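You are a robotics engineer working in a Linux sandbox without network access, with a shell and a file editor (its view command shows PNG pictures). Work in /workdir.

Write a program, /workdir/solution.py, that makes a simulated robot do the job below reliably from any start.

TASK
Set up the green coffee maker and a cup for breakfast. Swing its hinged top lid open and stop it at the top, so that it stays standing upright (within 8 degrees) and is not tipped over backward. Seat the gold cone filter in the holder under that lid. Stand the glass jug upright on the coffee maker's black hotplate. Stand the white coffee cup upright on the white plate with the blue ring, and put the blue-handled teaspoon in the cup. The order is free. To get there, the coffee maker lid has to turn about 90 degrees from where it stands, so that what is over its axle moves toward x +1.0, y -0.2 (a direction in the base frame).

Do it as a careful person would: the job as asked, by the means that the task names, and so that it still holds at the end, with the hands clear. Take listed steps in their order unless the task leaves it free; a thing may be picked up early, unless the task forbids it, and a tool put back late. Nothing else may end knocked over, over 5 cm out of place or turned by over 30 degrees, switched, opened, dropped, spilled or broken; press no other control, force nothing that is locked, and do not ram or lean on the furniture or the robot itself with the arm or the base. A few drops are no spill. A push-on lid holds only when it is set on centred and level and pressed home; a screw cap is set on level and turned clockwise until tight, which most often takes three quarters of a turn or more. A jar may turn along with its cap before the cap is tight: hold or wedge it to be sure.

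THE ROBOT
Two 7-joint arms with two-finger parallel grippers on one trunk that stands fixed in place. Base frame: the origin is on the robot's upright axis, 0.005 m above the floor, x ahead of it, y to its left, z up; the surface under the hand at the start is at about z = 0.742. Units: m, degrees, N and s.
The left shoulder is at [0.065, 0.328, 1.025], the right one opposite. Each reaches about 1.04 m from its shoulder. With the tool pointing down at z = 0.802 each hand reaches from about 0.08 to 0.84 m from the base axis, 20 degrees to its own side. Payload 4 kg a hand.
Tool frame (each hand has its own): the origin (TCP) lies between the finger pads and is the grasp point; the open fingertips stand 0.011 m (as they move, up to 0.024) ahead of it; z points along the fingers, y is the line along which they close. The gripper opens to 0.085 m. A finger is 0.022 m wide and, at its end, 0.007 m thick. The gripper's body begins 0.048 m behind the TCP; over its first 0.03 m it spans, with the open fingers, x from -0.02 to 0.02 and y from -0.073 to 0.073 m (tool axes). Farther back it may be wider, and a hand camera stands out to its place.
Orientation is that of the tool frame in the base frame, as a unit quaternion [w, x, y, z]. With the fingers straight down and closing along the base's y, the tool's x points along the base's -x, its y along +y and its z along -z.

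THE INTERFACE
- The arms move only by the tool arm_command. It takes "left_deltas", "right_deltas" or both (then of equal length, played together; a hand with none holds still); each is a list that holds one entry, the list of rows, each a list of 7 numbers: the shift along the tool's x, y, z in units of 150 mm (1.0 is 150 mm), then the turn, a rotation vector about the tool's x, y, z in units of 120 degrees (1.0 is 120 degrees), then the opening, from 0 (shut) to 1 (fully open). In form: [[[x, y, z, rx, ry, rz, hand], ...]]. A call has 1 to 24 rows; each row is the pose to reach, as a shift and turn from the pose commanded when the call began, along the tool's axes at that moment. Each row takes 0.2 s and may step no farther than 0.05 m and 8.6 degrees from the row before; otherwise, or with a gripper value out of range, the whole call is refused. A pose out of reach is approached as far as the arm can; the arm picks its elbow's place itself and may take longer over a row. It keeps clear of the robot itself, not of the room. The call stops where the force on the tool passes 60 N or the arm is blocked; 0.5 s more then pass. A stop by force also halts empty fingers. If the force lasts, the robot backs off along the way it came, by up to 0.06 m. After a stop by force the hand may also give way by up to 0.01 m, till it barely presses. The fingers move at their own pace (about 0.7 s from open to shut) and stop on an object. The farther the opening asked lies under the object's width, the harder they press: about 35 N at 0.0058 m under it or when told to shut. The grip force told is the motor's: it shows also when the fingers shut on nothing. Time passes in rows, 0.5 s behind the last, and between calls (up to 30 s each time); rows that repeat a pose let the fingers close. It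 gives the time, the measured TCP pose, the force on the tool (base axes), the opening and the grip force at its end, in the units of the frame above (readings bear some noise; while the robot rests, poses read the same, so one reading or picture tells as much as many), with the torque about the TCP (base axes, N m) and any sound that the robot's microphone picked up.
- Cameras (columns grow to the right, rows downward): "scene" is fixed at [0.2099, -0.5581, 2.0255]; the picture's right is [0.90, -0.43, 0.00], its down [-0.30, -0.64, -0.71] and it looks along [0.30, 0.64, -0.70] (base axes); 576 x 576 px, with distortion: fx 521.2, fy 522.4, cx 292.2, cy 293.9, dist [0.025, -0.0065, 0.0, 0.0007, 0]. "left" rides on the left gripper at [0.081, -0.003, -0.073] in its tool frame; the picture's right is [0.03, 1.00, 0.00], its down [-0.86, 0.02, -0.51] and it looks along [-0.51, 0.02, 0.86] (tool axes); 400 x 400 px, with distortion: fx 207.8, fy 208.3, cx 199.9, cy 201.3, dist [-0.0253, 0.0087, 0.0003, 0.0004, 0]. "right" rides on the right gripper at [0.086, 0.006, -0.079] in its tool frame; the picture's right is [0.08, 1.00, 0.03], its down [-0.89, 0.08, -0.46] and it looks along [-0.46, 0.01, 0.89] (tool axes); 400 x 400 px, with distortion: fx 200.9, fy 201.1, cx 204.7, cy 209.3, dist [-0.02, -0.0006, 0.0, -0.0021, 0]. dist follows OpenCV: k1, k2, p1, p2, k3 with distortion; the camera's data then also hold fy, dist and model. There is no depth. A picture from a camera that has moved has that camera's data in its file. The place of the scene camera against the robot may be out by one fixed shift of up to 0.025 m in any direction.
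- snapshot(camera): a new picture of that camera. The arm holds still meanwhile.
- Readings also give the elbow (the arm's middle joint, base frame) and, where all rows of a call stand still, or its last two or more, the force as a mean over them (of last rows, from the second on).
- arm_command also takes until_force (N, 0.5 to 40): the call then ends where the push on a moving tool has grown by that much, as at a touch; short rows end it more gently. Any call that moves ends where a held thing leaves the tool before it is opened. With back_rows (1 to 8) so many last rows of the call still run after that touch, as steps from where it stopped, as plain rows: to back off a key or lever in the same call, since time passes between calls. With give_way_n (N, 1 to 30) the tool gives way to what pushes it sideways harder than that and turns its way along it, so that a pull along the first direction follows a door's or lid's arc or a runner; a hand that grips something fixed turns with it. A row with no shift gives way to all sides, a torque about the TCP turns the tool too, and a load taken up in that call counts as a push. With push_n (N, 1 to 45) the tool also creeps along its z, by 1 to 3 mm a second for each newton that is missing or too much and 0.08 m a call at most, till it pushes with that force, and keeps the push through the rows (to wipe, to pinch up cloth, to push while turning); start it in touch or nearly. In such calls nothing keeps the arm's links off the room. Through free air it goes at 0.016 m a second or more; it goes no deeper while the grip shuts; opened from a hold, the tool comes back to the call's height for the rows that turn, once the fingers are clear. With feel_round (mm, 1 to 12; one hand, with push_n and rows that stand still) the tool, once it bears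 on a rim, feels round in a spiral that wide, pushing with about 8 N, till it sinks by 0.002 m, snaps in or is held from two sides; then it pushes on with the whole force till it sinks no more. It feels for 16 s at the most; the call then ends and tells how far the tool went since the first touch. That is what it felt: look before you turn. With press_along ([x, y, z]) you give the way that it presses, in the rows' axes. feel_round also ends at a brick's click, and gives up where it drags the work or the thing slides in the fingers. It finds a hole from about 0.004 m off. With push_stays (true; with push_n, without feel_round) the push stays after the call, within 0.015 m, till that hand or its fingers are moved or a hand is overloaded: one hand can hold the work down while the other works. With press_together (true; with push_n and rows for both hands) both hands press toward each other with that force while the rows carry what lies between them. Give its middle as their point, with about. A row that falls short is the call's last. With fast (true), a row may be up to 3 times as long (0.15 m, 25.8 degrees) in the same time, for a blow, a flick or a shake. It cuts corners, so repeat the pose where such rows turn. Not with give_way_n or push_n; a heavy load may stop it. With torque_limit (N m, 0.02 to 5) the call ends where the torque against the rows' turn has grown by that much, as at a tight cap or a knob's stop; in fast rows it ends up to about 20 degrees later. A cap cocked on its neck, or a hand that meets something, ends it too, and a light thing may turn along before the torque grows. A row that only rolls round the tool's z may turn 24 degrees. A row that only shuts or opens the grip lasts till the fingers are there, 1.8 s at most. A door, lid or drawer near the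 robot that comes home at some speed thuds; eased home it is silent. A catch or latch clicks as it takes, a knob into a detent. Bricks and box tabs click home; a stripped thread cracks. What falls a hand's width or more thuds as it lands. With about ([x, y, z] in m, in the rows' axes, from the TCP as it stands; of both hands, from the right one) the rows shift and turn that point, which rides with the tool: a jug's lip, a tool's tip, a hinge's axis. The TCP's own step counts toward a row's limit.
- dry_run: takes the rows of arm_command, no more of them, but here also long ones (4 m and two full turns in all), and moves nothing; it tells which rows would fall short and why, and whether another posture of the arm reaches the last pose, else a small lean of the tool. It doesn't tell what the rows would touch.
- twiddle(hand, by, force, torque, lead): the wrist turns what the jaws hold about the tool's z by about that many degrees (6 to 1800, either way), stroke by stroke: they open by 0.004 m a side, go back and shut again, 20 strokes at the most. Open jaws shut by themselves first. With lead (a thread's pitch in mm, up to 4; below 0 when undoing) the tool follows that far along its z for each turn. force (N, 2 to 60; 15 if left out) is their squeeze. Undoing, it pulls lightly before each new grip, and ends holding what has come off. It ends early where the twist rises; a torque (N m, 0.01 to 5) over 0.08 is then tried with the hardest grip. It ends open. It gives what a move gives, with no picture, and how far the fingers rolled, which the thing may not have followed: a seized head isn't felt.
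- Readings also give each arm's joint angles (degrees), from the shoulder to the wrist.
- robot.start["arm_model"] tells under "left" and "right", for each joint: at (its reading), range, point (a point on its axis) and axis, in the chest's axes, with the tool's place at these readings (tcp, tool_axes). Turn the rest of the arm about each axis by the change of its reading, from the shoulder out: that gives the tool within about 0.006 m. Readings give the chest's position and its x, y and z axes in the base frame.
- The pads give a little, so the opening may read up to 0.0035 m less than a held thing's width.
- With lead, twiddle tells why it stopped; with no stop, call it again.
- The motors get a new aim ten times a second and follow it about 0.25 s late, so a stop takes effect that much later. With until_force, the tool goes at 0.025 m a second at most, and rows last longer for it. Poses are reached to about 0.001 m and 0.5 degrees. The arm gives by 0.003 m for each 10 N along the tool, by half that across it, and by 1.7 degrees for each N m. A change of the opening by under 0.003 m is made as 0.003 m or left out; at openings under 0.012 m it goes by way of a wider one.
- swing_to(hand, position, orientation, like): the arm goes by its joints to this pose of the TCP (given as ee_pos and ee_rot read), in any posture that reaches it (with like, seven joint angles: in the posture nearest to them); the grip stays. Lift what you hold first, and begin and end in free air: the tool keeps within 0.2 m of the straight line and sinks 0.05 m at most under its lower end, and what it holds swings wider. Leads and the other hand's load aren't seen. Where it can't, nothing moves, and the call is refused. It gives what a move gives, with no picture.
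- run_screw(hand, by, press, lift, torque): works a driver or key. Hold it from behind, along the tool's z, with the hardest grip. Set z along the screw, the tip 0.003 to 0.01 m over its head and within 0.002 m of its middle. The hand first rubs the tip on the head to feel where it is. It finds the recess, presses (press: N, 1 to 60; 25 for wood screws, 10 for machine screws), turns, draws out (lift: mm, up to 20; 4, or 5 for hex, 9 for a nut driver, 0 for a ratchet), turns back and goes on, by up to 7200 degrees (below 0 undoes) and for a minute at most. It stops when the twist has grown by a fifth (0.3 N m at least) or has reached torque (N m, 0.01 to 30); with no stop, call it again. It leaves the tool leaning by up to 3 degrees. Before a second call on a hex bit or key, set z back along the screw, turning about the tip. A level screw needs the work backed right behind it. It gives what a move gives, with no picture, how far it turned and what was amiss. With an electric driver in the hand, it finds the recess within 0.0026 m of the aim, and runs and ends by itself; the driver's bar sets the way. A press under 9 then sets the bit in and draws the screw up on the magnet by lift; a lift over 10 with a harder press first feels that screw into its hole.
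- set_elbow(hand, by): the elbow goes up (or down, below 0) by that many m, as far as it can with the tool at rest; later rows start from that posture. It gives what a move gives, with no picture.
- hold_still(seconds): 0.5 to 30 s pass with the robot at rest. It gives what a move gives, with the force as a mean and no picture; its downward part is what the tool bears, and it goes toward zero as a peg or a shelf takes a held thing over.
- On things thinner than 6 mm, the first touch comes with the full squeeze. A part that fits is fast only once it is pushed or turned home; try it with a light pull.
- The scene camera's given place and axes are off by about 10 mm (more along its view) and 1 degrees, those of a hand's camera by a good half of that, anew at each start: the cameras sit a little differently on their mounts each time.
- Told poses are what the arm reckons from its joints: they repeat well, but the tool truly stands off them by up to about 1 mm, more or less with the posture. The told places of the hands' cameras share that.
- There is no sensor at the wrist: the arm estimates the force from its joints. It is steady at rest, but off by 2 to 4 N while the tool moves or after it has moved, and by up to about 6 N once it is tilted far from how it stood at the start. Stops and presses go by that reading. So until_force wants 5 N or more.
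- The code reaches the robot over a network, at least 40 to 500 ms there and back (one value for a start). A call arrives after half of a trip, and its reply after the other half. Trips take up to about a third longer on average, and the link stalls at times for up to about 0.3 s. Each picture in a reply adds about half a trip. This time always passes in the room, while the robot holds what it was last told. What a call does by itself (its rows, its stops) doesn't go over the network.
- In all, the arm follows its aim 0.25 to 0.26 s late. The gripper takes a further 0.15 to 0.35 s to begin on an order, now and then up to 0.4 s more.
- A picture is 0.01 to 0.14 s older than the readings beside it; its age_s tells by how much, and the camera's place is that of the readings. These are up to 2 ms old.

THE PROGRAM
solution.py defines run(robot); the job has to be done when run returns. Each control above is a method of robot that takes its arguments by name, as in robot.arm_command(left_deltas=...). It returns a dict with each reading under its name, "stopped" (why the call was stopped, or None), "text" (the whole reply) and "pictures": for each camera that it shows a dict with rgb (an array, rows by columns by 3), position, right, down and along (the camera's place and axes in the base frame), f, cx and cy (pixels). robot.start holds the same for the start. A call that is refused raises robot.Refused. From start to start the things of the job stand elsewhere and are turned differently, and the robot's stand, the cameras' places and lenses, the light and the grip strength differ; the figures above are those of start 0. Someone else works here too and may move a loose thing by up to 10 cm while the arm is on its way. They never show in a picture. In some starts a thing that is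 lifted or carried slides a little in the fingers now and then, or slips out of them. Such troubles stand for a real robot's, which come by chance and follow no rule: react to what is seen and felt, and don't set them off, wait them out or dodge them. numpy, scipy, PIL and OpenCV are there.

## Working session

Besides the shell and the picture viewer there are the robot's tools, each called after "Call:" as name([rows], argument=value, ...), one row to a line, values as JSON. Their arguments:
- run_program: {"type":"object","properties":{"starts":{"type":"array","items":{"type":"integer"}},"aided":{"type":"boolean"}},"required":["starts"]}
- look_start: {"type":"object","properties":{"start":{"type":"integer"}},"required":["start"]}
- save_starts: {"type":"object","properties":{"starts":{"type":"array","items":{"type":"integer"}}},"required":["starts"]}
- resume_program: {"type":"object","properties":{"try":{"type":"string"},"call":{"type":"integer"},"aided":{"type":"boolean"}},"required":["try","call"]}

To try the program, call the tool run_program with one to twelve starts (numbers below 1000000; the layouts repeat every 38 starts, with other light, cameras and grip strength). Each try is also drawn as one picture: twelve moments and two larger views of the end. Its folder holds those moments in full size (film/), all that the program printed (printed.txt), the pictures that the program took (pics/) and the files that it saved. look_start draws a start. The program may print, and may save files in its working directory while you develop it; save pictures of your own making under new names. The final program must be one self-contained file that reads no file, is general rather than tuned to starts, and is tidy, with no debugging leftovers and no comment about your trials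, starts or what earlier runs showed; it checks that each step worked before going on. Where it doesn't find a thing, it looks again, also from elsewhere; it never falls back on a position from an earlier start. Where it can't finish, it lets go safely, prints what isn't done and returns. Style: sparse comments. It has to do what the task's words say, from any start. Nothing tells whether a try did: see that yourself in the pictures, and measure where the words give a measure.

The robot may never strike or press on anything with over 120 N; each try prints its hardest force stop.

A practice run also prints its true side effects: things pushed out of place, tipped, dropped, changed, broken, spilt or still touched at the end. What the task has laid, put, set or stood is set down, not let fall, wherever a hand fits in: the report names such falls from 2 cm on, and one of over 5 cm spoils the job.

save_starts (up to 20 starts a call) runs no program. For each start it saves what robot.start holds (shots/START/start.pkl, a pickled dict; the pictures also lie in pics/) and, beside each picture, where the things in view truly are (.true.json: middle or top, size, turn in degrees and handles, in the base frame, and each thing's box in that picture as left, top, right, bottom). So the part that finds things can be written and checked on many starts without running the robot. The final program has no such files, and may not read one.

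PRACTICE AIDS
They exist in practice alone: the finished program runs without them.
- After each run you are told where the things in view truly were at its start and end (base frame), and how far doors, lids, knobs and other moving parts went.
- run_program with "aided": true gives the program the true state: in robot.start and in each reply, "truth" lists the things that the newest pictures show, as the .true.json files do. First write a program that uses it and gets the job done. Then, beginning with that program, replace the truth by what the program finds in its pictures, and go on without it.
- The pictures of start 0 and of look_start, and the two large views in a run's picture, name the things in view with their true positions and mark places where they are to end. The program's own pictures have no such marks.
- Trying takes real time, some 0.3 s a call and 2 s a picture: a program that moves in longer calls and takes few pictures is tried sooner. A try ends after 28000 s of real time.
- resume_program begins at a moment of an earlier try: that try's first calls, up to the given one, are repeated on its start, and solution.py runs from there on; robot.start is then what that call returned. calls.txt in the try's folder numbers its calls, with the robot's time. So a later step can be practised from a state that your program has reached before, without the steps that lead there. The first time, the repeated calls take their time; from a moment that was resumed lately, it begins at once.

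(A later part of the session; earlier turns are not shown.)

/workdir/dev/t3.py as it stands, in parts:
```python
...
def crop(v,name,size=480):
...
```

```bash
cd /workdir/runs/029_start190936; python - <<'E'
from PIL import Image
n=['177_left','179_scene','188_left','190_scene','199_right','202_right','205_right','247_left','248_right','249_scene','255_right','262_scene']
W=Image.new('RGB',(1600,1200))
for i,k in enumerate(n):
    im=Image.open(f'pics/{k}.png').convert('RGB')
    if 'scene' in k: im=im.crop((250,330,470,550))
    W.paste(im.resize((400,400)),(i%4*400,i//4*400))
W.save('/workdir/dev/m.png')
E
cd /workdir; sed -n 960,1320p solution.py
```

```text
            k = next((k for k in range(len(path) - 1, 1, -1) if is_free(path[0], path[k])), 1)
            return [path[k], *shortened(path[k:])] if len(path) > 1 else []

        if is_free(start, goal):
            return [goal]
        paths, others = [[start]], [[goal]]
        for spread in np.linspace(0.15, 0.6, 1500):
            paths, others = others, paths
            path = paths[self.random.integers(len(paths))]
            q = path[-1] + (others[0][0] - path[-1]) * self.random.uniform(0, 0.6) + self.random.normal(0, spread, 7)
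            is_good = arm.slack(q) > 5 and arm.has_elbow_up(q) and self.swing_room(hand, q, q, solids) > 0.025
            if is_good and is_free(path[-1], q):
                paths.append([*path, q])
                other = min(others, key=lambda other: np.linalg.norm(other[-1] - q))
                if is_free(q, other[-1]):
                    return shortened([*path, q, *other[::-1]][::1 if path[0] is start else -1])
        raise Failed(f"no free way for the {hand} arm")

    def travel(self, hand, goal):
        for _ in range(3):
            if np.abs(self.body.joints(hand) - goal).max() < 0.02:
                return
            if all(self.body.swing(hand, q) for q in self.way(hand, goal)):
                return
        raise Failed(f"the {hand} arm does not get through")

    def go(self, hand, pose):
        """Takes the hand to the pose if there is room for it; tells whether there was."""
        solids = self.solids(hand)
        if self.hand_room(hand, [pose], self.body.width(hand), solids) < 0.012:
            return False
        q = self.entry(hand, [pose], solids)
        if q is not None:
            self.travel(hand, q)
        return q is not None

    def load_passes(self, hand, name, route, margin):
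        """Whether the carried thing keeps off everything but what it starts from and lands on."""
        start, load = self.things[name].pose, balls_of(name, self.things[name])
        for poses, skip in (([start, *route.way, route.landing[0]], [name]), (route.landing, [name, *route.onto])):
            balls = np.vstack([placed(load, pose) for pose in between(poses[0], poses[1:], 0.02, 12)])
            for solid in self.solids(hand, skip):
                if clearance(balls, [solid]) < min(0, clearance(placed(load, start), [solid]) - 0.006) + 0.004 * margin:
                    return False
        return True

    def takes(self, name, grips):
        """The grips that each hand has room for: cost, hand, grip, tool pose and room."""
        for hand in HANDS:
            beside = {part: self.solids(hand, [(name, part)]) for part in ("handle", "wall")}
            for grip in grips:
                take = compose(self.things[name].pose, grip.pose)
                reach = [backed(take, gap) for gap in (HOVER, HOVER / 2, 0)]
                if all(map(self.body.arms[hand].may_reach, reach)):
                    room = self.hand_room(hand, reach, grip.opening, beside[grip.part])
                    if room > 0.002:
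                        yield grip.cost + 300 * max(0.0, 0.014 - room) + self.whim(name), hand, grip, take, room

    def carry(self, name, grips, routes):
        """The cheapest hand, grip and route with which the thing can be taken and landed, or None."""
        options = [(cost + route.cost, k, *how)
                   for cost, *how in self.takes(name, grips) for k, route in enumerate(routes)]
        is_open = functools.cache(lambda hand, k: self.load_passes(hand, name, routes[k], 1))
        solids, tried = {hand: self.solids(hand, [name]) for hand in HANDS}, collections.Counter()
        for _, k, hand, grip, take, room in sorted(options, key=lambda option: option[0]):
            poses = [backed(take, HOVER), take, *tool_poses(routes[k], grip.pose)]
            if tried[hand, id(grip)] > 12 or not all(map(self.body.arms[hand].may_reach, poses)) or not is_open(hand, k):
                continue
            path = between(poses[2], poses[3:], 0.025, 10)
            if self.hand_room(hand, path, grip.opening, solids[hand]) > min(0.008, room - 0.001):
                posture = self.entry(hand, poses, solids[hand])
                if posture is not None:
                    return Thing(name=name, hand=hand, posture=posture, route=routes[k],
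                                 grip=grip.pose, part=grip.part, opening=grip.opening, width=grip.width)
                tried[hand, id(grip)] += 1
        return None

    def to_place(self, name):
        thing, (grips, routes) = self.things[name], WAYS[name]
        return None if is_tipped(name, thing) else self.carry(name, grips(thing), routes(self.things))

    def to_feet(self, name):
        thing = self.things[name]
        goals = standing_goals(name, thing, [at(middle_of(thing), self.scene.level)])
        routes = [route for goal in goals for route in turning_routes(thing, goal)]
        return self.carry(name, turning_grips(name, thing), routes)

    def supposing(self, name, pose, planning):
        thing = self.things[name]
        self.things[name] = Thing(pose=pose, size=thing.size)
        plan = planning(name)
        self.things[name] = thing
        return plan

    def to_handier(self, name):
        """A plan to stand the thing up, turn it or shift it toward a place where something has safely stood."""
        thing = self.things[name]
        here = at(middle_of(thing), self.scene.level)
        places = [here] + [here + (spot - here) * far / max(apart(spot, here), far)
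                           for far in (0.05, 0.12) for spot in self.scene.safe_spots]
        means = [(turning_grips(name, thing), standing_goals(name, thing, places), self.to_place)]
        if name == "spoon":
            means += [(raking_grips(thing, place - here), [shifted(thing.pose, place - here)], self.to_place)
                      for place in places[:0:-1]]
        else:
            means.append((rim_grips(name, thing), standing_goals(name, thing, places), self.to_place))
        if is_tipped(name, thing):
            means.append((turning_grips(name, thing) + rim_grips(name, thing), lying_goals(thing, places), self.to_feet))
        first = None
        for grips, goals, sequel in means:
            for goal in goals:
                plan = differs(goal, thing.pose, 0.03, 15) and self.carry(name, grips, turning_routes(thing, goal))
                if plan and self.supposing(name, goal, sequel):
                    return plan
                first = first or plan
        return first

    def lift_lid(self):
        """The cheapest way to get the fingers under the lid's tab and raise it upright, or None."""
        lowest = max(self.scene.lid_angle - 4, 0)
        angles = [lowest - 2, *np.linspace(lowest, 89, 19)]
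        options = list(itertools.product(((90, 100), (82, 108)), (15, 25, 5), (("right", 1), ("left", -1))))
        for leans, azimuth, (hand, side) in sorted(options, key=lambda option: options.index(option) / 3 + self.whim("lid")):
            arc = lid_push(self.things["maker"], angles, side * azimuth, leans)
            poses = [backed(arc[0], HOVER), *arc, backed(arc[-1], HOVER)]
            if self.hand_room(hand, poses, 0, self.solids(hand, ["lid", ("maker", "rim")])) > 0:
                posture = self.entry(hand, poses, self.solids(hand, ["lid"]))
                if posture is not None:
                    return Thing(name="lid", hand=hand, posture=posture, arc=arc, angle=angles[-1])
        return None

    def can_follow(self, plan, poses):
        return self.passes(plan.hand, self.body.joints(plan.hand), poses, self.solids(plan.hand, [plan.name]), 0)

    def onward(self, plan, routes):
        """The nearest landing that the thing in the hand can be taken to."""
        (p, R), solids = self.things[plan.name].pose, self.solids(plan.hand, [plan.name])

        def effort(route):
            return route.cost + 30 * np.linalg.norm(route.landing[0][0] - p) + 5 * angle_between(R, route.landing[0][1])

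        for route in sorted(routes, key=effort):
            route.way = []
            poses = tool_poses(route, plan.grip)
            path = between(self.body.pose(plan.hand), poses, 0.025, 10)
            has_room = self.hand_room(plan.hand, path, plan.opening, solids) > 0
            if has_room and self.load_passes(plan.hand, plan.name, route, 0) and self.can_follow(plan, poses):
                return route
        raise Failed("there is no way on from here")


def tool_poses(route, grip):
    poses = [compose(pose, grip) for pose in (*route.way, *route.landing)]
    return [*poses, backed(poses[-1], HOVER)]


# ---------------------------------------------------------------- grips and routes
# A grip is the tool's pose in the thing's frame. A route lists the thing's poses on the way and in landing.

def pinch(cost, point, axes, width, opening, depth, part="handle"):
    """The grip whose fingertips, shut to that width, end so deep past the point."""
    return Thing(cost=cost, pose=backed((point, axes), fingertip(width) - depth), width=width, opening=opening, part=part)


def jug_grips(_jug):
    return [pinch(abs(lean - 68) / 15, JUG_GRIP, tool_frame(180, lean), 0.022, 0.05, 0.018) for lean in (68, 60, 76)]


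def jug_routes(things):
    """Low over the worktop where it is free, up to the hotplate, then in under the holder with the handle outward."""
    maker, (p, R) = things["maker"], things["jug"].pose
    low, high = 0.012, HOTPLATE_HEIGHT + 0.011
    routes = []
    for handle, side in itertools.product(range(105, 256, 15), (135, 155, 180)):
        end = maker.pose[1] @ turn(UP, handle)

        def out(distance, z):
            return in_maker(maker, *heading(side)[:2] * distance, z), end

        cost = abs(handle - 150) / 60 + abs(side - 150) / 60 + angle_between(R, end) / 2
        ways = [(p + UP * low, R), out(0.2, low), out(0.2, high)], [(at(p, maker.pose[0][2] + high), R)]
        landing = [out(0.145, high), out(0, high), out(0, HOTPLATE_HEIGHT)]
        routes += [Thing(cost=cost + k, way=way, landing=landing, onto=["maker"]) for k, way in enumerate(ways)]
    return routes


def filter_grips(_filter):
    return [pinch(abs(lean - 52) / 15, UP * FILTER_BAR, tool_frame(azimuth, lean), 0.0065, 0.04, 0.015)
            for azimuth in (0, 180) for lean in (52, 60, 44, 66)]


def filter_routes(things):
    """Up beside the maker, over the holder and down into it."""
    maker, (p, R) = things["maker"], things["filter"].pose
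    over = in_maker(maker, 0, 0, HOLDER_TOP + 0.022)
    beside = over + min(0.165, apart(p, over)) * heading(bearing(p - over))
    routes = []
    for yaw, swing in itertools.product(range(0, 360, 15), (0, -15, 15)):
        end = turn(UP, yaw)
        high = end @ turn([0, 1, 0], swing)
        routes.append(Thing(cost=abs(swing) / 8 + angle_between(R, end) / 2, onto=["maker"],
                            way=[(p + UP * 0.13, R), (beside, high)],
                            landing=[(over, high), (over - UP * 0.09, end), (in_maker(maker, 0, 0, HOLDER_SEAT), end)]))
    return routes


def rim_grips(name, thing):
    """Grips with one finger inside a vessel."""
    radius, height, flare = RIMS[name]
    grips = []
    for azimuth, lean, roll, side in itertools.product(range(0, 360, 20), (5, 25, 45, 60), (0, 180), (-1, 1)):
        axes = tool_frame(azimuth, lean, roll)
        outward = side * axes[:, 1]
        if lean < 1200 * radius + 10:
            point, axes = thing.size * (UP * height + radius * outward), turn(np.cross(UP, outward), flare) @ axes
            grips.append(pinch(5 + abs(lean - 15) / 20, point, axes, 0.0055, 0.028, 0.015, "wall"))
    return grips


def waist_grips(cup, leans):
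    """Grips round the cup, the first lean being the best."""
    r = CUP_RADIUS * cup.size
    return [pinch(abs(lean - leans[0]) / 30 + roll / 180, UP * 1.2 * r, tool_frame(azimuth, lean, roll),
                  2 * r, FULL_OPEN, 0.012, "wall")
            for azimuth, lean, roll in itertools.product(range(0, 360, 15), leans, (0, 180))]


def cup_grips(cup):
    return waist_grips(cup, (25, 8, 40, 55)) + rim_grips("cup", cup)


def cup_routes(things):
    maker, plate, (p, R) = things["maker"], things["plate"], things["cup"].pose
    goal = plate.pose[0] + UP * PLATE_FLOOR * plate.size
    z = plate.pose[0][2] + PLATE_HEIGHT * plate.size + 0.016
    routes = []
    for angle, detour in itertools.product(range(-120, 121, 30), (0, 0.05, 0.1)):
        middle = (p + goal) / 2
        middle = middle + detour * heading(bearing(middle - maker.pose[0]))
        end = turn(UP, yaw_of((p, R)) + angle)
        routes.append(Thing(cost=abs(angle) / 120 + detour * 5, onto=["plate"],
                            way=[(at(p, z), R), (at(middle, z), turn(UP, angle / 2) @ R)],
                            landing=[(at(goal, z), end), (goal, end)]))
    return routes


def spoon_grips(spoon):
    grips = []
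    for along, lean, roll in itertools.product((-0.28, -0.2, -0.36), (20, 10, 30, 0, -12, 42, -24), (0, 180)):
        cost, height = abs(along + 0.26) * 8 + abs(lean - 18) / 15, 0.011 * np.sin(np.radians(abs(lean))) + 0.001
        tip = np.array([along * SPOON_LENGTH * spoon.size + 0.007 * np.sign(lean), 0, height])
        grips.append(pinch(cost, tip, tool_frame(0, lean, roll), 0.0115 * spoon.size, 0.026, 0))
    return grips


def raking_grips(spoon, shift):
    """The fingertips' lower edges on the worktop behind the spoon's side or end, to sweep it along by the shift."""
    along, across, _ = shift @ spoon.pose[1]
    if abs(across) > 0.5 * abs(along):
        behind, distance, rakes = -90 * np.sign(across), 0.018, [(-0.005, 0.04), (-0.005, 0), (-0.04, 0), (0.02, 0)]
    else:
        behind, distance, rakes = 180 * (along > 0), 0.018 + SPOON_LENGTH * spoon.size / 2, [(-0.005, 0)]
    grips = []
    for rank, (spot, opening) in enumerate(rakes):
        skews = (0, -15, 15) if opening else (0, -15, 15, -35, 35, -60, 60)
        for side, skew, lean in itertools.product((0, 180), skews, (35, 20, 48)):
            axes, cost = tool_frame(behind + side + skew, lean), 4 * rank + (abs(skew) + abs(lean - 35)) / 15
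            edge = heading(behind) * (distance + (opening / 2 + 0.007) * np.sin(np.radians(abs(skew)))) + [spot, 0, 0]
            grips.append(pinch(cost, edge + 0.011 * axes[:, 0], axes, opening, opening, 0))
    return grips


def spoon_routes(things):
    """Bowl first and steeply down into the cup, then over till the handle is near the rim."""
    cup, (p, R) = things["cup"], things["spoon"].pose
    routes = []
    for azimuth, detour in itertools.product(range(0, 360, 15), (0, 0.07)):
        middle = at((p + cup.pose[0]) / 2, cup.pose[0][2] + CUP_HEIGHT * cup.size + 0.045)
        middle = middle + detour * heading(bearing(middle - things["maker"].pose[0]))
        angle = wrap(azimuth - yaw_of((p, R)))
        landing = [spoon_pose(cup, ahead, height, azimuth, slope)
                   for ahead, height, slope in ((0, CUP_HEIGHT + 0.018, 65), (0.007, 0.023, 65), (0.01, 0.009, 55))]
        routes.append(Thing(cost=abs(angle) / 120 + detour * 5, landing=landing, onto=["cup", "plate"],
                            way=[(p + UP * 0.03, R), (middle, turn(UP, angle / 2) @ R @ turn([0, 1, 0], 20))]))
    return routes


def turning_grips(name, thing):
    """Grips with which the wrist can turn a thing round or stand it up."""
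    if name == "jug":
        return [pinch(abs(lean - 15) / 60, JUG_GRIP + [-0.004, 0, 0.002], tool_frame(180, lean, roll), 0.022, 0.05, 0.014)
                for lean in (0, 15, 30, 45) for roll in (0, 180)]
    if name == "filter":
        return [pinch(abs(lean) / 60 + abs(side) / 15, UP * FILTER_BAR,
                      turn([1, 0, 0], side) @ tool_frame(180, lean, roll), 0.0065, 0.03, 0.014)
                for lean, side, roll in itertools.product(range(-60, 61, 20), (0, -15, 15), (0, 180))]
    return waist_grips(thing, (25, 8, 40, 55, 70, 90)) if name == "cup" else spoon_grips(thing)


def is_tipped(name, thing):
    return name != "spoon" and tilt_of(thing.pose) > 20


def middle_of(thing):
    return thing.pose[0] + 0.04 * thing.pose[1][:, 2]


def aligned(R, axis):
    """The axes brought by the shortest turn to have their z along the given axis."""
    return turn(np.cross(R[:, 2], axis) + [1e-9, 0, 0], np.degrees(np.arccos(np.clip(R[:, 2] @ axis, -1, 1)))) @ R


def righted_yaw(pose):
    return bearing(aligned(pose[1], UP)[:, 0])


def standing_goals(name, thing, places):
    own = righted_yaw(thing.pose)
    return [(place, turn(UP, yaw))
            for yaws in (HANDY_YAWS[name], (own, own + 60, own - 60)) for place in places for yaw in yaws]


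def lying_goals(thing, places):
    """Still on its side, but with its mouth toward the robot."""
    (p, R), middle = thing.pose, middle_of(thing)
    turns = [turn(UP, azimuth - bearing(R[:, 2])) for azimuth in (-120, -160, 160, 120)]
    return [(at(place, middle[2]) + change @ (p - middle), change @ R) for place in places for change in turns]


def turning_routes(thing, goal):
    (p, R), (place, end) = thing.pose, goal
    lift = UP * (0.012 + tilt_of(thing.pose) / 4000)
    short = wrap(righted_yaw(goal) - righted_yaw(thing.pose))
    routes = []
    for angle in (short, short - np.copysign(360, short)):
        if abs(angle) < 230:
            way = [(p + (place - p) * t + lift, turn(UP, angle * (t - 1)) @ end) for t in (1 / 3, 2 / 3)]
            routes.append(Thing(cost=abs(angle) / 180, onto=[], way=[(p + lift, R), *way],
                                landing=[shifted(goal, UP * 0.012), goal]))
    return routes


HANDY_YAWS = {"jug": (115, 145), "filter": (120, 60), "cup": (0, 120), "spoon": (20, 90)}
WAYS = {"jug": (jug_grips, jug_routes), "filter": (filter_grips, filter_routes),
        "cup": (cup_grips, cup_routes), "spoon": (spoon_grips, spoon_routes)}


def lid_push(maker, angles, azimuth, leans):
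    """Poses of the shut fingers with the upper edge of their tips under the lid's tab."""
    poses = []
    for angle in angles:
        R = maker.pose[1] @ tool_frame(azimuth, np.interp(angle, [0, 90], leans))
        touch = compose(lid_pose(maker, angle), (np.array([-0.269, 0, -0.004]), np.eye(3)))[0]
        poses.append((touch - R @ [0.011, 0.006 * np.clip(azimuth / 5, -1, 1), fingertip(0)], R))
    return poses


# ---------------------------------------------------------------- what is known of the scene

class Scene:
    SURE, LIKELY = 0.55, 0.35
```

View /workdir/dev/m.png

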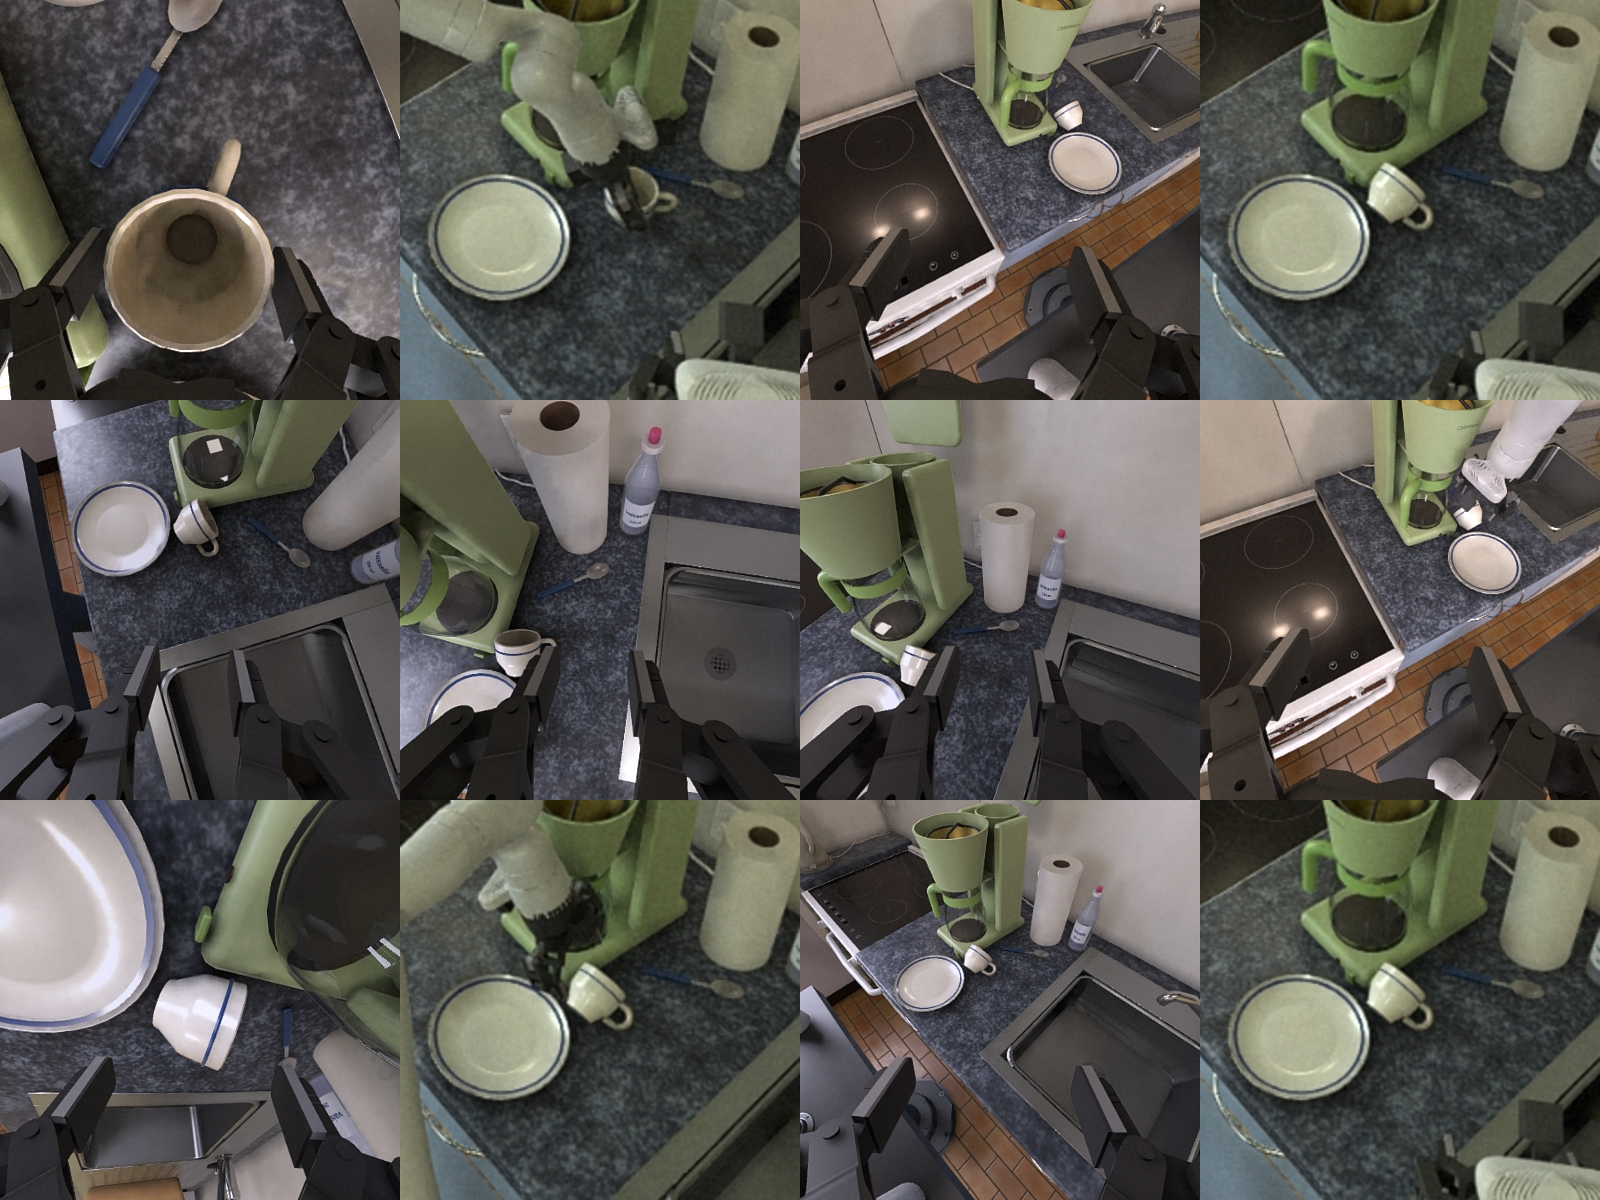

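```bash
cd /workdir; sed -n 413,815p solution.py
```

```text
# ---------------------------------------------------------------- shapes of the things
# Each thing's frame has its origin under its middle (the maker's: under the hotplate) and z up.
# x points to the maker's back, to a handle, along the filter's bar, or to the spoon's bowl.
# Cup, plate and spoon are a set: their measures are multiplied by its size.

HOTPLATE_HEIGHT, HOLDER_SEAT, HOLDER_TOP = 0.03, 0.192, 0.305
HINGE = np.array([0.181, 0.0, 0.312])
JUG_GRIP = np.array([0.079, 0.0, 0.127])
FILTER_BAR = 0.104
CUP_RADIUS, CUP_HEIGHT = 0.0335, 0.057
PLATE_FLOOR, PLATE_HEIGHT = 0.0095, 0.0215
SPOON_LENGTH = 0.138
RIMS = {"jug": (0.048, 0.134, 0), "filter": (0.057, 0.086, 12), "cup": (0.031, CUP_HEIGHT, 3)}  # radius, height, flare


def yaw_of(pose):
    return bearing(pose[1][:, 0])


def tilt_of(pose):
    return float(np.degrees(np.arccos(np.clip(pose[1][2, 2], -1, 1))))


def in_maker(maker, u, v, z):
    return maker.pose[0] + maker.pose[1] @ [u, v, z]


def lid_pose(maker, angle):
    return compose(maker.pose, (HINGE, turn([0, 1, 0], angle)))


def spoon_pose(cup, ahead, height, azimuth, slope):
    """The spoon sloping down toward the azimuth, its tip so far ahead of and above the cup's foot."""
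    axes = turn(UP, azimuth) @ turn([0, 1, 0], slope)
    return cup.pose[0] + cup.size * (heading(azimuth) * ahead + UP * height - axes @ [SPOON_LENGTH / 2, 0, 0.004]), axes


def solids_of(name, thing):
    pose, size = thing.pose, thing.size
    if name == "maker":
        return {"base": box(pose, (-0.09, -0.08, 0), (0.185, 0.08, HOTPLATE_HEIGHT)),
                "column": box(pose, (0.066, -0.078, 0), (0.185, 0.078, HOLDER_TOP)),
                "holder": cone(pose, 0.189, 0.265, 0.061, 0.074),
                "rim": ring(pose, 0.294, 0.071, 0.012),
                "wall": box(pose, (0.27, -2, -1), (1, 2, 2)),
                "hood": box(pose, (-0.24, 0.23, 0.68), (1, 1, 2)),
                "shelf": box(pose, (0.02, -2, 0.57), (1, -0.4, 2)),
                "tap": box(pose, (0.05, -0.85, 0), (1, -0.52, 0.17))}
    if name == "lid":
        return {"back": box(pose, (-0.2, -0.083, -0.007), (0.005, 0.083, 0.011)),
                "front": cone(compose(pose, (HINGE * [-1, 0, 0], np.eye(3))), -0.007, 0.011, 0.088, 0.088),
                "tab": box(pose, (-0.279, -0.027, -0.005), (-0.25, 0.027, 0.005))}
    if name == "jug":
        return {"wall": cone(pose, 0, 0.137, 0.066, 0.051), "handle": box(pose, (0.05, -0.011, 0.04), (0.112, 0.011, 0.14))}
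    if name == "filter":
        return {"wall": joined(cone(pose, 0, 0.065, 0.028, 0.054), ring(pose, 0.079, 0.054, 0.01)),
                "handle": box(pose, (-0.06, -0.004, 0.08), (0.06, 0.004, 0.108))}
    if name == "cup":
        r = CUP_RADIUS * size
        return {"wall": cone(pose, 0, CUP_HEIGHT * size, r, r),
                "handle": box(pose, (r, -0.004, 0.3 * r), (1.95 * r, 0.004, 1.6 * r))}
    if name == "plate":
        return {"floor": cone(pose, 0, PLATE_FLOOR * size, 0.08 * size, 0.08 * size),
                "slope": ring(pose, 0.008 * size, 0.072 * size, 0.008),
                "rim": ring(pose, 0.014 * size, 0.085 * size, 0.0075)}
    if name == "spoon":
        half = SPOON_LENGTH * size / 2
        return {"handle": box(pose, (-half, -0.014, 0), (half, 0.014, 0.009))}
    return {"body": cone(pose, 0, 0.215, 0.052, 0.052) if name == "roll" else cone(pose, 0, 0.192, 0.037, 0.037)}


def balls_of(name, thing):
    """Balls that cover a carried thing, in its frame."""
    rings, extra = {
        "jug": ([(0.05, 0.012, 0.012), (0.042, 0.045, 0.02), (0.036, 0.085, 0.02), (0.04, 0.125, 0.012)],
                [(0.099, 0, 0.05, 0.013), (0.095, 0, 0.11, 0.015)]),
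        "filter": ([(0.02, 0.008, 0.008), (0.028, 0.042, 0.016), (0.054, 0.082, 0.009)], []),
        "cup": ([(0.013, 0.01, 0.01), (0.023, 0.03, 0.012), (0.023, 0.047, 0.012)], [(0.05, 0, 0.033, 0.016)]),
        "spoon": ([], [(x, 0, 0.004, 0.01) for x in np.linspace(-0.062, 0.058, 7)]),
    }[name]
    around = [(*(heading(a)[:2] * r), z, ball) for r, z, ball in rings for a in range(0, 360, 30)]
    return thing.size * np.array(around + extra)


# ---------------------------------------------------------------- looks of the things
# A look is a list of convex pieces: (corners, paint, paint from behind, layer). Pieces of layer 0
# hide what is behind them; those of other layers lie flat and are painted first, in their order.

AIR, GREEN, GOLD, WHITE, BLUE, DARK, SHADE, WELL, STEEL, PINK, HOLE = range(11)
BALL = np.array([unit(v) for v in itertools.product((-1, -0.4, 0.4, 1), repeat=3) if max(map(abs, v)) == 1])


def circle(radius, z, count=32):
    return heading(np.arange(count) * 360 / count) * radius + UP * z


def piece(corners, paint, layer=0):
    return np.vstack(corners), paint, paint, layer


def lathe(profile, outside, inside):
    rings = [circle(r, z, 24) for r, z in profile]
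    return [(np.array([low[k - 1], low[k], high[k], high[k - 1]]), outside, inside, 0)
            for low, high in zip(rings, rings[1:]) for k in range(24)]


def tube(points, radius, paint):
    return [piece([a + BALL * radius, b + BALL * radius], paint) for a, b in zip(points, points[1:])]


def block(low, high, rounding):
    spans = [np.linspace(a + rounding, b - rounding, int((b - a) / 0.04) + 2) for a, b in zip(low, high)]
    corners = itertools.product(*[(span[0], span[-1]) for span in spans])
    return [list(itertools.product(*spans))] + [corner + BALL * rounding for corner in corners]


def side_view(points):
    return np.insert(np.array(points, float), 1, 0, axis=1)


def look(*pieces):
    corners, outside, inside, layers = zip(*pieces)
    counts = [len(c) for c in corners]
    return Thing(corners=np.vstack(corners), ends=np.cumsum(counts), owner=np.repeat(np.arange(len(pieces)), counts),
                 middles=np.array([c.mean(0) for c in corners]), outside=outside, inside=inside, layers=np.array(layers))


JUG_HANDLE = side_view([(0.061, 0.125), (0.075, 0.129), (0.089, 0.123), (0.097, 0.106),
                        (0.098, 0.085), (0.097, 0.065), (0.097, 0.046)])
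CUP_HANDLE = side_view([(0.037, 0.046), (0.044, 0.047), (0.051, 0.046), (0.058, 0.036), (0.053, 0.022), (0.033, 0.017)])
FILTER_HANDLE = side_view([(-0.057, 0.09), (-0.043, 0.098), (-0.03, 0.1055), (-0.018, 0.1055),
                           (0.018, 0.1055), (0.03, 0.1055), (0.043, 0.098), (0.057, 0.09)])
LOOKS = {
    "maker": look(piece(block((-0.076, -0.08, 0.002), (0.18, 0.08, 0.029), 0.011), GREEN, 1),
                  piece([circle(0.055, 0.032)], DARK, 2),
                  piece(block((0.07, -0.075, 0.02), (0.162, 0.075, HOLDER_TOP), 0.008), GREEN),
                  *lathe([(0.062, 0.19), (0.073, 0.253), (0.082, HOLDER_TOP)], GREEN, GREEN)),
    "lid": look(piece([circle(0.083, z) - HINGE - [0.003, 0, 0] for z in (0.307, 0.318)]
                      + block((-0.18, -0.079, -0.004), (-0.004, 0.079, 0.009), 0.006), GREEN),
                piece(block((-0.28, -0.025, -0.004), (-0.26, 0.025, 0.004), 0.002), GREEN)),
    "jug": look(*lathe([(0.05, 0.11), (0.052, 0.1365), (0.049, 0.1365)], GREEN, GREEN), *tube(JUG_HANDLE, 0.012, GREEN)),
    "filter": look(*lathe([(0, 0), (0.025, 0), (0.05, 0.07), (0.057, 0.091)], GOLD, GOLD),
                   *lathe([(0.062, 0.086), (0.0625, 0.0895), (0.057, 0.091)], DARK, DARK),
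                   *tube(FILTER_HANDLE, 0.0037, DARK)),
    "cup": look(*lathe([(0, 0.005), (0.0156, 0.005)], WHITE, WELL), *lathe([(0.0156, 0.005), (0.018, 0)], WHITE, SHADE),
                *lathe([(0.018, 0), (0.0275, 0.016), (0.031, 0.03), (0.035, 0.056), (0.0305, 0.057)], WHITE, SHADE),
                *tube(CUP_HANDLE, 0.0042, WHITE)),
    "plate": look(piece([circle(0.092, 0.0205), circle(0.092, 0.0185), circle(0.05, 0)], WHITE, 1),
                  piece([circle(0.086, 0.019)], BLUE, 2), piece([circle(0.0795, 0.0178)], WHITE, 3)),
    "spoon": look(piece(block((-0.069, -0.0065, 0.0005), (-0.001, 0.0065, 0.006), 0.002), BLUE),
                  piece(block((0, -0.0033, 0.002), (0.028, 0.0033, 0.005), 0.001), STEEL),
                  piece([circle(1, 0.008) * [0.0215, 0.0147, 1] + [0.047, 0, 0], circle(0.007, 0) + [0.048, 0, 0]], STEEL)),
    "roll": look(piece([circle(0.052, 0), circle(0.052, 0.215)], WHITE)),
    "bottle": look(piece([circle(0.033, 0), circle(0.033, 0.11), circle(0.01, 0.192)], BLUE)),
}


def sketch(view, name, thing, origin, zoom, shape):
    """The number (from 1) of the piece seen at each pixel, and the pieces' paints and distances."""
    model, (p, R) = LOOKS[name], thing.pose
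    pixels = (view.project(p + thing.size * model.corners @ R.T) - origin) * zoom
    distances = view.depth(p + thing.size * model.middles @ R.T)
    outlines = np.split(np.round(pixels * 8).astype(np.int32), model.ends[:-1])
    numbers, paints = np.zeros(shape, np.uint8), np.zeros(len(outlines) + 1, np.uint8)
    for k in np.lexsort((-distances, model.layers, model.layers == 0)):
        if distances[k] > 0.03:
            cv2.fillConvexPoly(numbers, cv2.convexHull(outlines[k]), int(k + 1), shift=3)
            paints[k + 1] = model.outside[k] if cv2.contourArea(outlines[k][:4], True) < 0 else model.inside[k]
    return numbers, paints, np.append(9.0, np.where(model.layers, 9.0, distances))


# ---------------------------------------------------------------- finding the things
# Each freedom of a fit is a column of likely shifts, turns and growth in the thing's frame.

SPREADS = np.diag([0.004] * 3 + [0.08] * 3 + [0.02])
LEVEL, SIZED, FREE, HINGED = (SPREADS[:, k] for k in ([0, 1, 5], [0, 1, 6], range(6), [4]))


def sliding(grip):
    """The freedoms of a thing between the fingers: it slides along the pads and swivels about their middle."""
    p, R = grip
    shifts, turns = [[*axis, 0, 0, 0, 0] for axis in R.T], [[*np.cross(p, axis), *axis, 0] for axis in R.T]
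    return np.transpose(shifts + turns) * [0.0012, 0.0003, 0.0012, 0.017, 0.03, 0.017]


def ramp(x, low, high):
    return np.clip((x - low) / (high - low), 0, 1)


def paint_maps(view):
    """For each paint, how much of each pixel it covers; the map of AIR holds the shading."""
    if view.maps is None:
        r, g, b = cv2.split((np.log(blur(view.rgb, 0.7) + 8) - view.camera.tint).astype(np.float32))
        light, warm, lime = (r + g + b) / 3, r - b, g - (r + b) / 2

        def cover(colour, least):
            amount = np.maximum(colour, 0) * np.exp(light)
            return amount / np.maximum(cv2.dilate(amount, np.ones((5, 5))), least * np.exp(light))

        green = ramp(lime - 0.22 * warm, 0.02, 0.07) * ramp(warm, 0.95, 0.7)
        gold = ramp(warm, 0.3, 0.7) * ramp(lime, 0.03, 0.1) * (1 - green)
        pale = ramp(warm, 0.02, 0.13) * ramp(warm, 0.8, 0.55) * (1 - green)
        view.maps = {AIR: 2 * light + 3 * lime, SHADE: -light, WELL: -3 * light,
                     GREEN: cover(green * (lime - 0.15 * warm), 0.1), GOLD: cover(gold * (warm - 0.2), 0.6),
                     WHITE: pale * ramp(light, 0, 0.8), STEEL: pale * ramp(light, -0.4, 0.2),
                     DARK: pale * ramp(light, 0.3, -0.2), HOLE: ramp(warm, 0.1, 0.3) * ramp(light, 0.4, -0.1) * (1 - green),
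                     BLUE: ramp(warm, -0.05, -0.3), PINK: ramp(lime, -0.1, -0.25) * ramp(warm, 0.1, 0.3)}
    return view.maps


def backdrop(view, things):
    """Paint and distance of the known things at each pixel."""
    painted, distance = np.zeros_like(view.clear), np.full(view.clear.shape, 9.0, np.float32)
    for name, thing in things.items():
        numbers, paints, distances = sketch(view, name, thing, 0, 1, painted.shape)
        nearer = (numbers > 0) & (distances[numbers] <= distance)
        painted[nearer], distance[nearer] = paints[numbers[nearer]], distances[numbers[nearer]]
    return Thing(view=view, painted=painted, distance=cv2.erode(distance * view.clear, np.ones((5, 5)), borderValue=0))


def outline(ground, name, thing):
    """Visible edge points of a thing: pixels, outward normals, depths and the paints on both sides."""
    view, model = ground.view, LOOKS[name]
    corners = thing.pose[0] + thing.size * model.corners @ thing.pose[1].T
    pixels, last = view.project(corners), np.array(view.clear.shape[::-1]) - 1
    low, high = np.clip(pixels.min(0), 0, last) - 4, np.clip(pixels.max(0), 0, last) + 4
    zoom = float(np.clip(300 / (high - low).max(), 1.5, 5))
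    numbers, paints, _ = sketch(view, name, thing, low, zoom, ((high - low) * zoom).astype(int)[::-1])
    spots, tangents = [np.zeros((0, 2), int)], [np.zeros((0, 2))]
    for paint in set(paints) - {AIR}:
        for line in cv2.findContours((paints[numbers] == paint).astype(np.uint8), cv2.RETR_LIST, cv2.CHAIN_APPROX_NONE)[0]:
            if len(line) > 8 * zoom:
                spots.append(line[::int(2.5 * zoom), 0])
                tangents.append((np.roll(line, -5, 0) - np.roll(line, 5, 0))[::int(2.5 * zoom), 0])
    spots, normals = np.vstack(spots), np.vstack(tangents)[:, ::-1] * [-1, 1]
    normals /= np.linalg.norm(normals, axis=1, keepdims=True) + 1e-9
    own = pick(numbers, spots)
    inner, outer = paints[own], paints[pick(numbers, spots + 2.5 * normals)]
    spots = spots / zoom + low
    nearest = cKDTree(np.column_stack([pixels, 1e4 * model.owner])).query(np.column_stack([spots, 1e4 * (own - 1.0)]))[1]
    depths = view.depth(corners)[nearest]
    keep = (outer < inner) & (depths > 0.04) & (pick(ground.distance, spots) > depths)
    outer = np.where(outer == AIR, pick(ground.painted, spots + 2 * normals), outer)
    keep &= (inner != WHITE) | (outer != WHITE)
    return [part[keep] for part in (spots, normals, depths, inner, outer)]


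def edge_matches(ground, name, thing, reach):
    """Rows of: how far off the picture's edge lies, how distinct it is, and how each freedom moves the outline."""
    view, (p, R) = ground.view, thing.pose
    spots, normals, depths, inner, outer = outline(ground, name, thing)
    if len(spots) < 6:
        return np.zeros((0, 9))
    play = 0.8 + 0.001 * view.focal[0] / np.median(depths)
    steps = np.arange(-int(2 * reach * play) - 8, int(2 * reach * play) + 9) / 2
    lines = (spots[:, None] + normals[:, None] * steps[:, None]).astype(np.float32)
    drops = np.zeros((len(spots), len(steps) - 4))
    for paint, image in paint_maps(view).items():
        profile = cv2.remap(image, lines, None, cv2.INTER_LINEAR, borderMode=cv2.BORDER_REPLICATE)
        drop = profile[:, :-4] - profile[:, 4:]
        if paint == AIR:
            drops += np.tanh(np.abs(drop)) * 0.7 * (inner == outer)[:, None]
        else:
            drops += drop * (1.0 * (inner == paint) - (outer == paint))[:, None]
    drops = drops[:, 6:-6] - np.clip(np.minimum(drops[:, :-12], drops[:, 12:]), 0, None)
    rows, steps = np.arange(len(spots)), steps[8:-8]
    crests = drops[:, 1:-1] * (drops[:, 1:-1] >= np.maximum(drops[:, :-2], drops[:, 2:]))
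    best = (crests / (1 + (steps[1:-1] / (reach * play)) ** 2)).argmax(1) + 1
    offsets = steps[best] + np.clip(peak_offset(*(drops[rows, best + k] for k in (-1, 0, 1))), -1, 1) / 2
    arms = view.place + view.rays(spots) * depths[:, None] - p
    motions = [*R.T, *(np.cross(axis, arms) for axis in R.T), arms]
    unmoved = view.project(p + arms)
    slopes = [((view.project(p + arms + 1e-4 * motion) - unmoved) * normals).sum(1) / 1e-4 for motion in motions]
    return np.column_stack([offsets / play, ramp(crests[rows, best - 1], 0.08, 0.3), np.transpose(slopes) / play])


def fit(name, thing, grounds, freedoms, reaches=(4, 3, 2)):
    """The thing moved onto the pictures' edges; its support is the share of its outline that they bear out."""
    thing, gone = Thing(pose=thing.pose, size=thing.size), np.zeros(freedoms.shape[1])
    for reach in (*reaches, 2):
        rows = np.vstack([edge_matches(ground, name, thing, reach) for ground in grounds])
        offsets, distinct, slopes, step = rows[:, 0], rows[:, 1], rows[:, 2:] @ freedoms, 0 * gone
        for scale in (reach, reach / 2, reach / 3, reach / 4):
            weighted = slopes.T * distinct / (1 + ((offsets - slopes @ step) / scale) ** 2)
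            step = np.linalg.solve(weighted @ slopes + np.eye(len(step)), weighted @ offsets - gone)
        gone, change = gone + step, freedoms @ step
        thing.pose = compose(thing.pose, (change[:3], cv2.Rodrigues(change[3:6])[0]))
        thing.size *= 1 + change[6]
    thing.support = (distinct * ramp(np.abs(offsets - slopes @ step), 1.2, 0.6)).sum() / (len(rows) + 10)
    return thing


def marks(points, paint, weight):
    return [(np.array(point, float), paint, weight / len(points)) for point in points]


# Points of each thing with the paint that they show (or, weighted below zero, do not show).
MARKS = {
    "maker": marks([(u, v, z) for u, z in ((-0.065, 0.02), (0.17, 0.02), (0.17, 0.3)) for v in (-0.07, 0.07)], GREEN, 0.4)
    + marks([*circle(0.068, 0.03, 8), *circle(0.055, 0.195, 8), *circle(0.074, 0.3, 8)], GREEN, 0.6)
    + marks(circle(0.047, 0.03, 8), GREEN, -0.4),
    "plate": marks([*circle(0.07, 0.018, 16), *circle(0.04, 0.01, 6)], WHITE, 1)
    + marks(circle(0.105, 0.02, 16), WHITE, -0.7),
    "jug": marks([*circle(0.05, 0.116, 16), *circle(0.05, 0.13, 16)], GREEN, 1)
    + marks(circle(0.025, 0.123, 6), GREEN, -0.3),
    "filter": marks([*circle(0.045, 0.075, 12), *circle(0.02, 0.008, 6)], GOLD, 1),
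    "cup": marks([*circle(0.028, 0.052, 10), *circle(0.02, 0.015, 6)], STEEL, 0.5)
    + marks(circle(0.031, 0.054, 10), WHITE, 0.5)
    + marks([*circle(0.046, 0.05, 12), *circle(0.04, 0.005, 12)], STEEL, -0.6),
    "spoon": marks(side_view([(x, 0.005) for x in np.linspace(-0.063, -0.005, 8)]), BLUE, 0.75)
    + marks(side_view([(0.038, 0.005), (0.048, 0.005), (0.058, 0.005)]), STEEL, 0.25)
    + marks([(x, y, 0.005) for x in (-0.055, -0.035, -0.015) for y in (-0.016, 0.016)], BLUE, -0.6),
    "roll": marks(circle(0.037, 0.215, 10), WHITE, 0.3) + marks(circle(0.008, 0.215, 4), HOLE, 0.4)
    + marks([*circle(0.046, 0.006, 12), *circle(0.046, 0.06, 6)], STEEL, 0.6) + marks(circle(0.064, 0, 12), STEEL, -0.5),
    "bottle": marks([(0, 0, 0.185)], PINK, 1),
}
# Of round things: points on what sticks out, the paint that tells it, and the corners (radius, height) they rest on.
ROUND = {
    "jug": (JUG_HANDLE[1:], GREEN, 1, [(0.052, 0), (0.062, 0.03), (0.05, 0.136)]),
    "filter": (FILTER_HANDLE[1:-1], GOLD, -1, [(0.026, 0), (0.061, 0.088), (0.02, 0.108)]),
    "cup": (CUP_HANDLE[1:-1], WHITE, 1, [(0.019, 0), (0.0315, 0.028), (0.034, 0.057)]),
}
STEP = 0.005


def covered(ground, paint):
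    """Where a known thing shows this paint or one like it."""
    alike = (WHITE, SHADE, STEEL) if paint in (WHITE, STEEL) else paint
    return cv2.dilate(np.isin(ground.painted, alike).astype(np.float32), np.ones((3, 3)))


def likely_places(name, size, grounds, grid, allowed, stances):
    """The best-scoring place for each stance (height, axes), best first."""
    weights = []
    for ground in grounds:
        hidden = cv2.dilate((ground.painted != AIR).astype(np.float32), np.ones((3, 3)))
        weights.append({paint: 1 - hidden * np.maximum(covered(ground, paint), 1 - paint_maps(ground.view)[paint])
                        for paint in {mark[1] for mark in MARKS[name]}})

    @functools.cache
    def evidence(paint, storey):
        total = np.zeros((*grid.shape[:2], 2))
        for ground, weight in zip(grounds, weights):
            image = np.dstack([paint_maps(ground.view)[paint] * weight[paint], weight[paint]]).astype(np.float32)
            seen, clear = ground.view.sample(grid + UP * storey * STEP, image)
            total += seen * clear[..., None]
        return np.pad(total[..., 0] / (total[..., 1] + 0.5), 60)

    found = []
    for height, R in stances:
        score = np.zeros(grid.shape[:2])
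        for point, paint, weight in MARKS[name]:
            column, row, storey = np.round((size * R @ point + UP * height) / STEP).astype(int) + [60, 60, 0]
            score += weight * evidence(paint, storey)[row:row + grid.shape[0], column:column + grid.shape[1]]
        _, best, _, (column, row) = cv2.minMaxLoc(score * allowed)
        found.append(Thing(pose=(grid[row, column] + UP * height, R), size=size, score=best))
    return sorted(found, key=lambda thing: -thing.score)


def spun(name, thing, grounds):
    """A round thing turned about its axis to where the pictures show its handle."""
    points, paint, sign, _ = ROUND[name]
    turns = np.array([thing.pose[1] @ turn(UP, angle) for angle in range(0, 360, 2)])
    places = thing.pose[0] + thing.size * np.einsum("aij,kj->aki", turns, points)
    ridge, side = np.zeros(len(turns)), 7 if name == "filter" else 9
    for ground in grounds:
        view = ground.view
        seen = view.sample(places, ground.distance)[0] > view.depth(places)
        seen &= view.sample(places, covered(ground, paint))[0] == 0
        shown = sign * view.sample(places, paint_maps(view)[paint])[0]
        beside = np.maximum(np.roll(shown, side, 0), np.roll(shown, -side, 0))
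        ridge += ((np.maximum(shown - beside, 0) + 0.3 * (shown - shown.mean(0))) * seen).sum(1)
    return Thing(pose=(thing.pose[0], turns[ridge.argmax()]), size=thing.size)


def stances_of(name, size, tilts):
    if name in ("maker", "spoon"):
        return [(0.0, turn(UP, yaw)) for yaw in (range(-40, 41, 4) if name == "maker" else range(0, 360, 6))]
    stances = [(0.0, np.eye(3))]
    for tilt in tilts:
        height = size * max(r * np.sin(np.radians(tilt)) - z * np.cos(np.radians(tilt)) for r, z in ROUND[name][3])
        stances += [(height, turn(UP, azimuth) @ turn([0, 1, 0], tilt)) for azimuth in range(0, 360, 15)]
    return stances


def search(name, size, grounds, grid, allowed, tilts):
    """Fits at the likeliest places, standing upright or tipped by one of the tilts."""
    candidates = []
    for place in likely_places(name, size, grounds, grid, allowed, stances_of(name, size, tilts)):
        if len(candidates) < 5 and all(differs(place.pose, other.pose, 0.02, 25) for other in candidates):
            candidates.append(place)
    if name in ("roll", "bottle"):
        return [Thing(**vars(candidates[0]), support=candidates[0].score)]
    found = []
    for place in candidates:
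        if place.score > 0.7 * candidates[0].score or not found:
            freedoms = SIZED if name == "plate" else FREE if tilts else LEVEL
            thing = fit(name, spun(name, place, grounds) if name in ROUND else place, grounds, freedoms, (6, 4, 3))
            found.append(fit(name, spun(name, thing, grounds), grounds, freedoms) if name in ROUND else thing)
            found[-1].score = place.score
    return found
```

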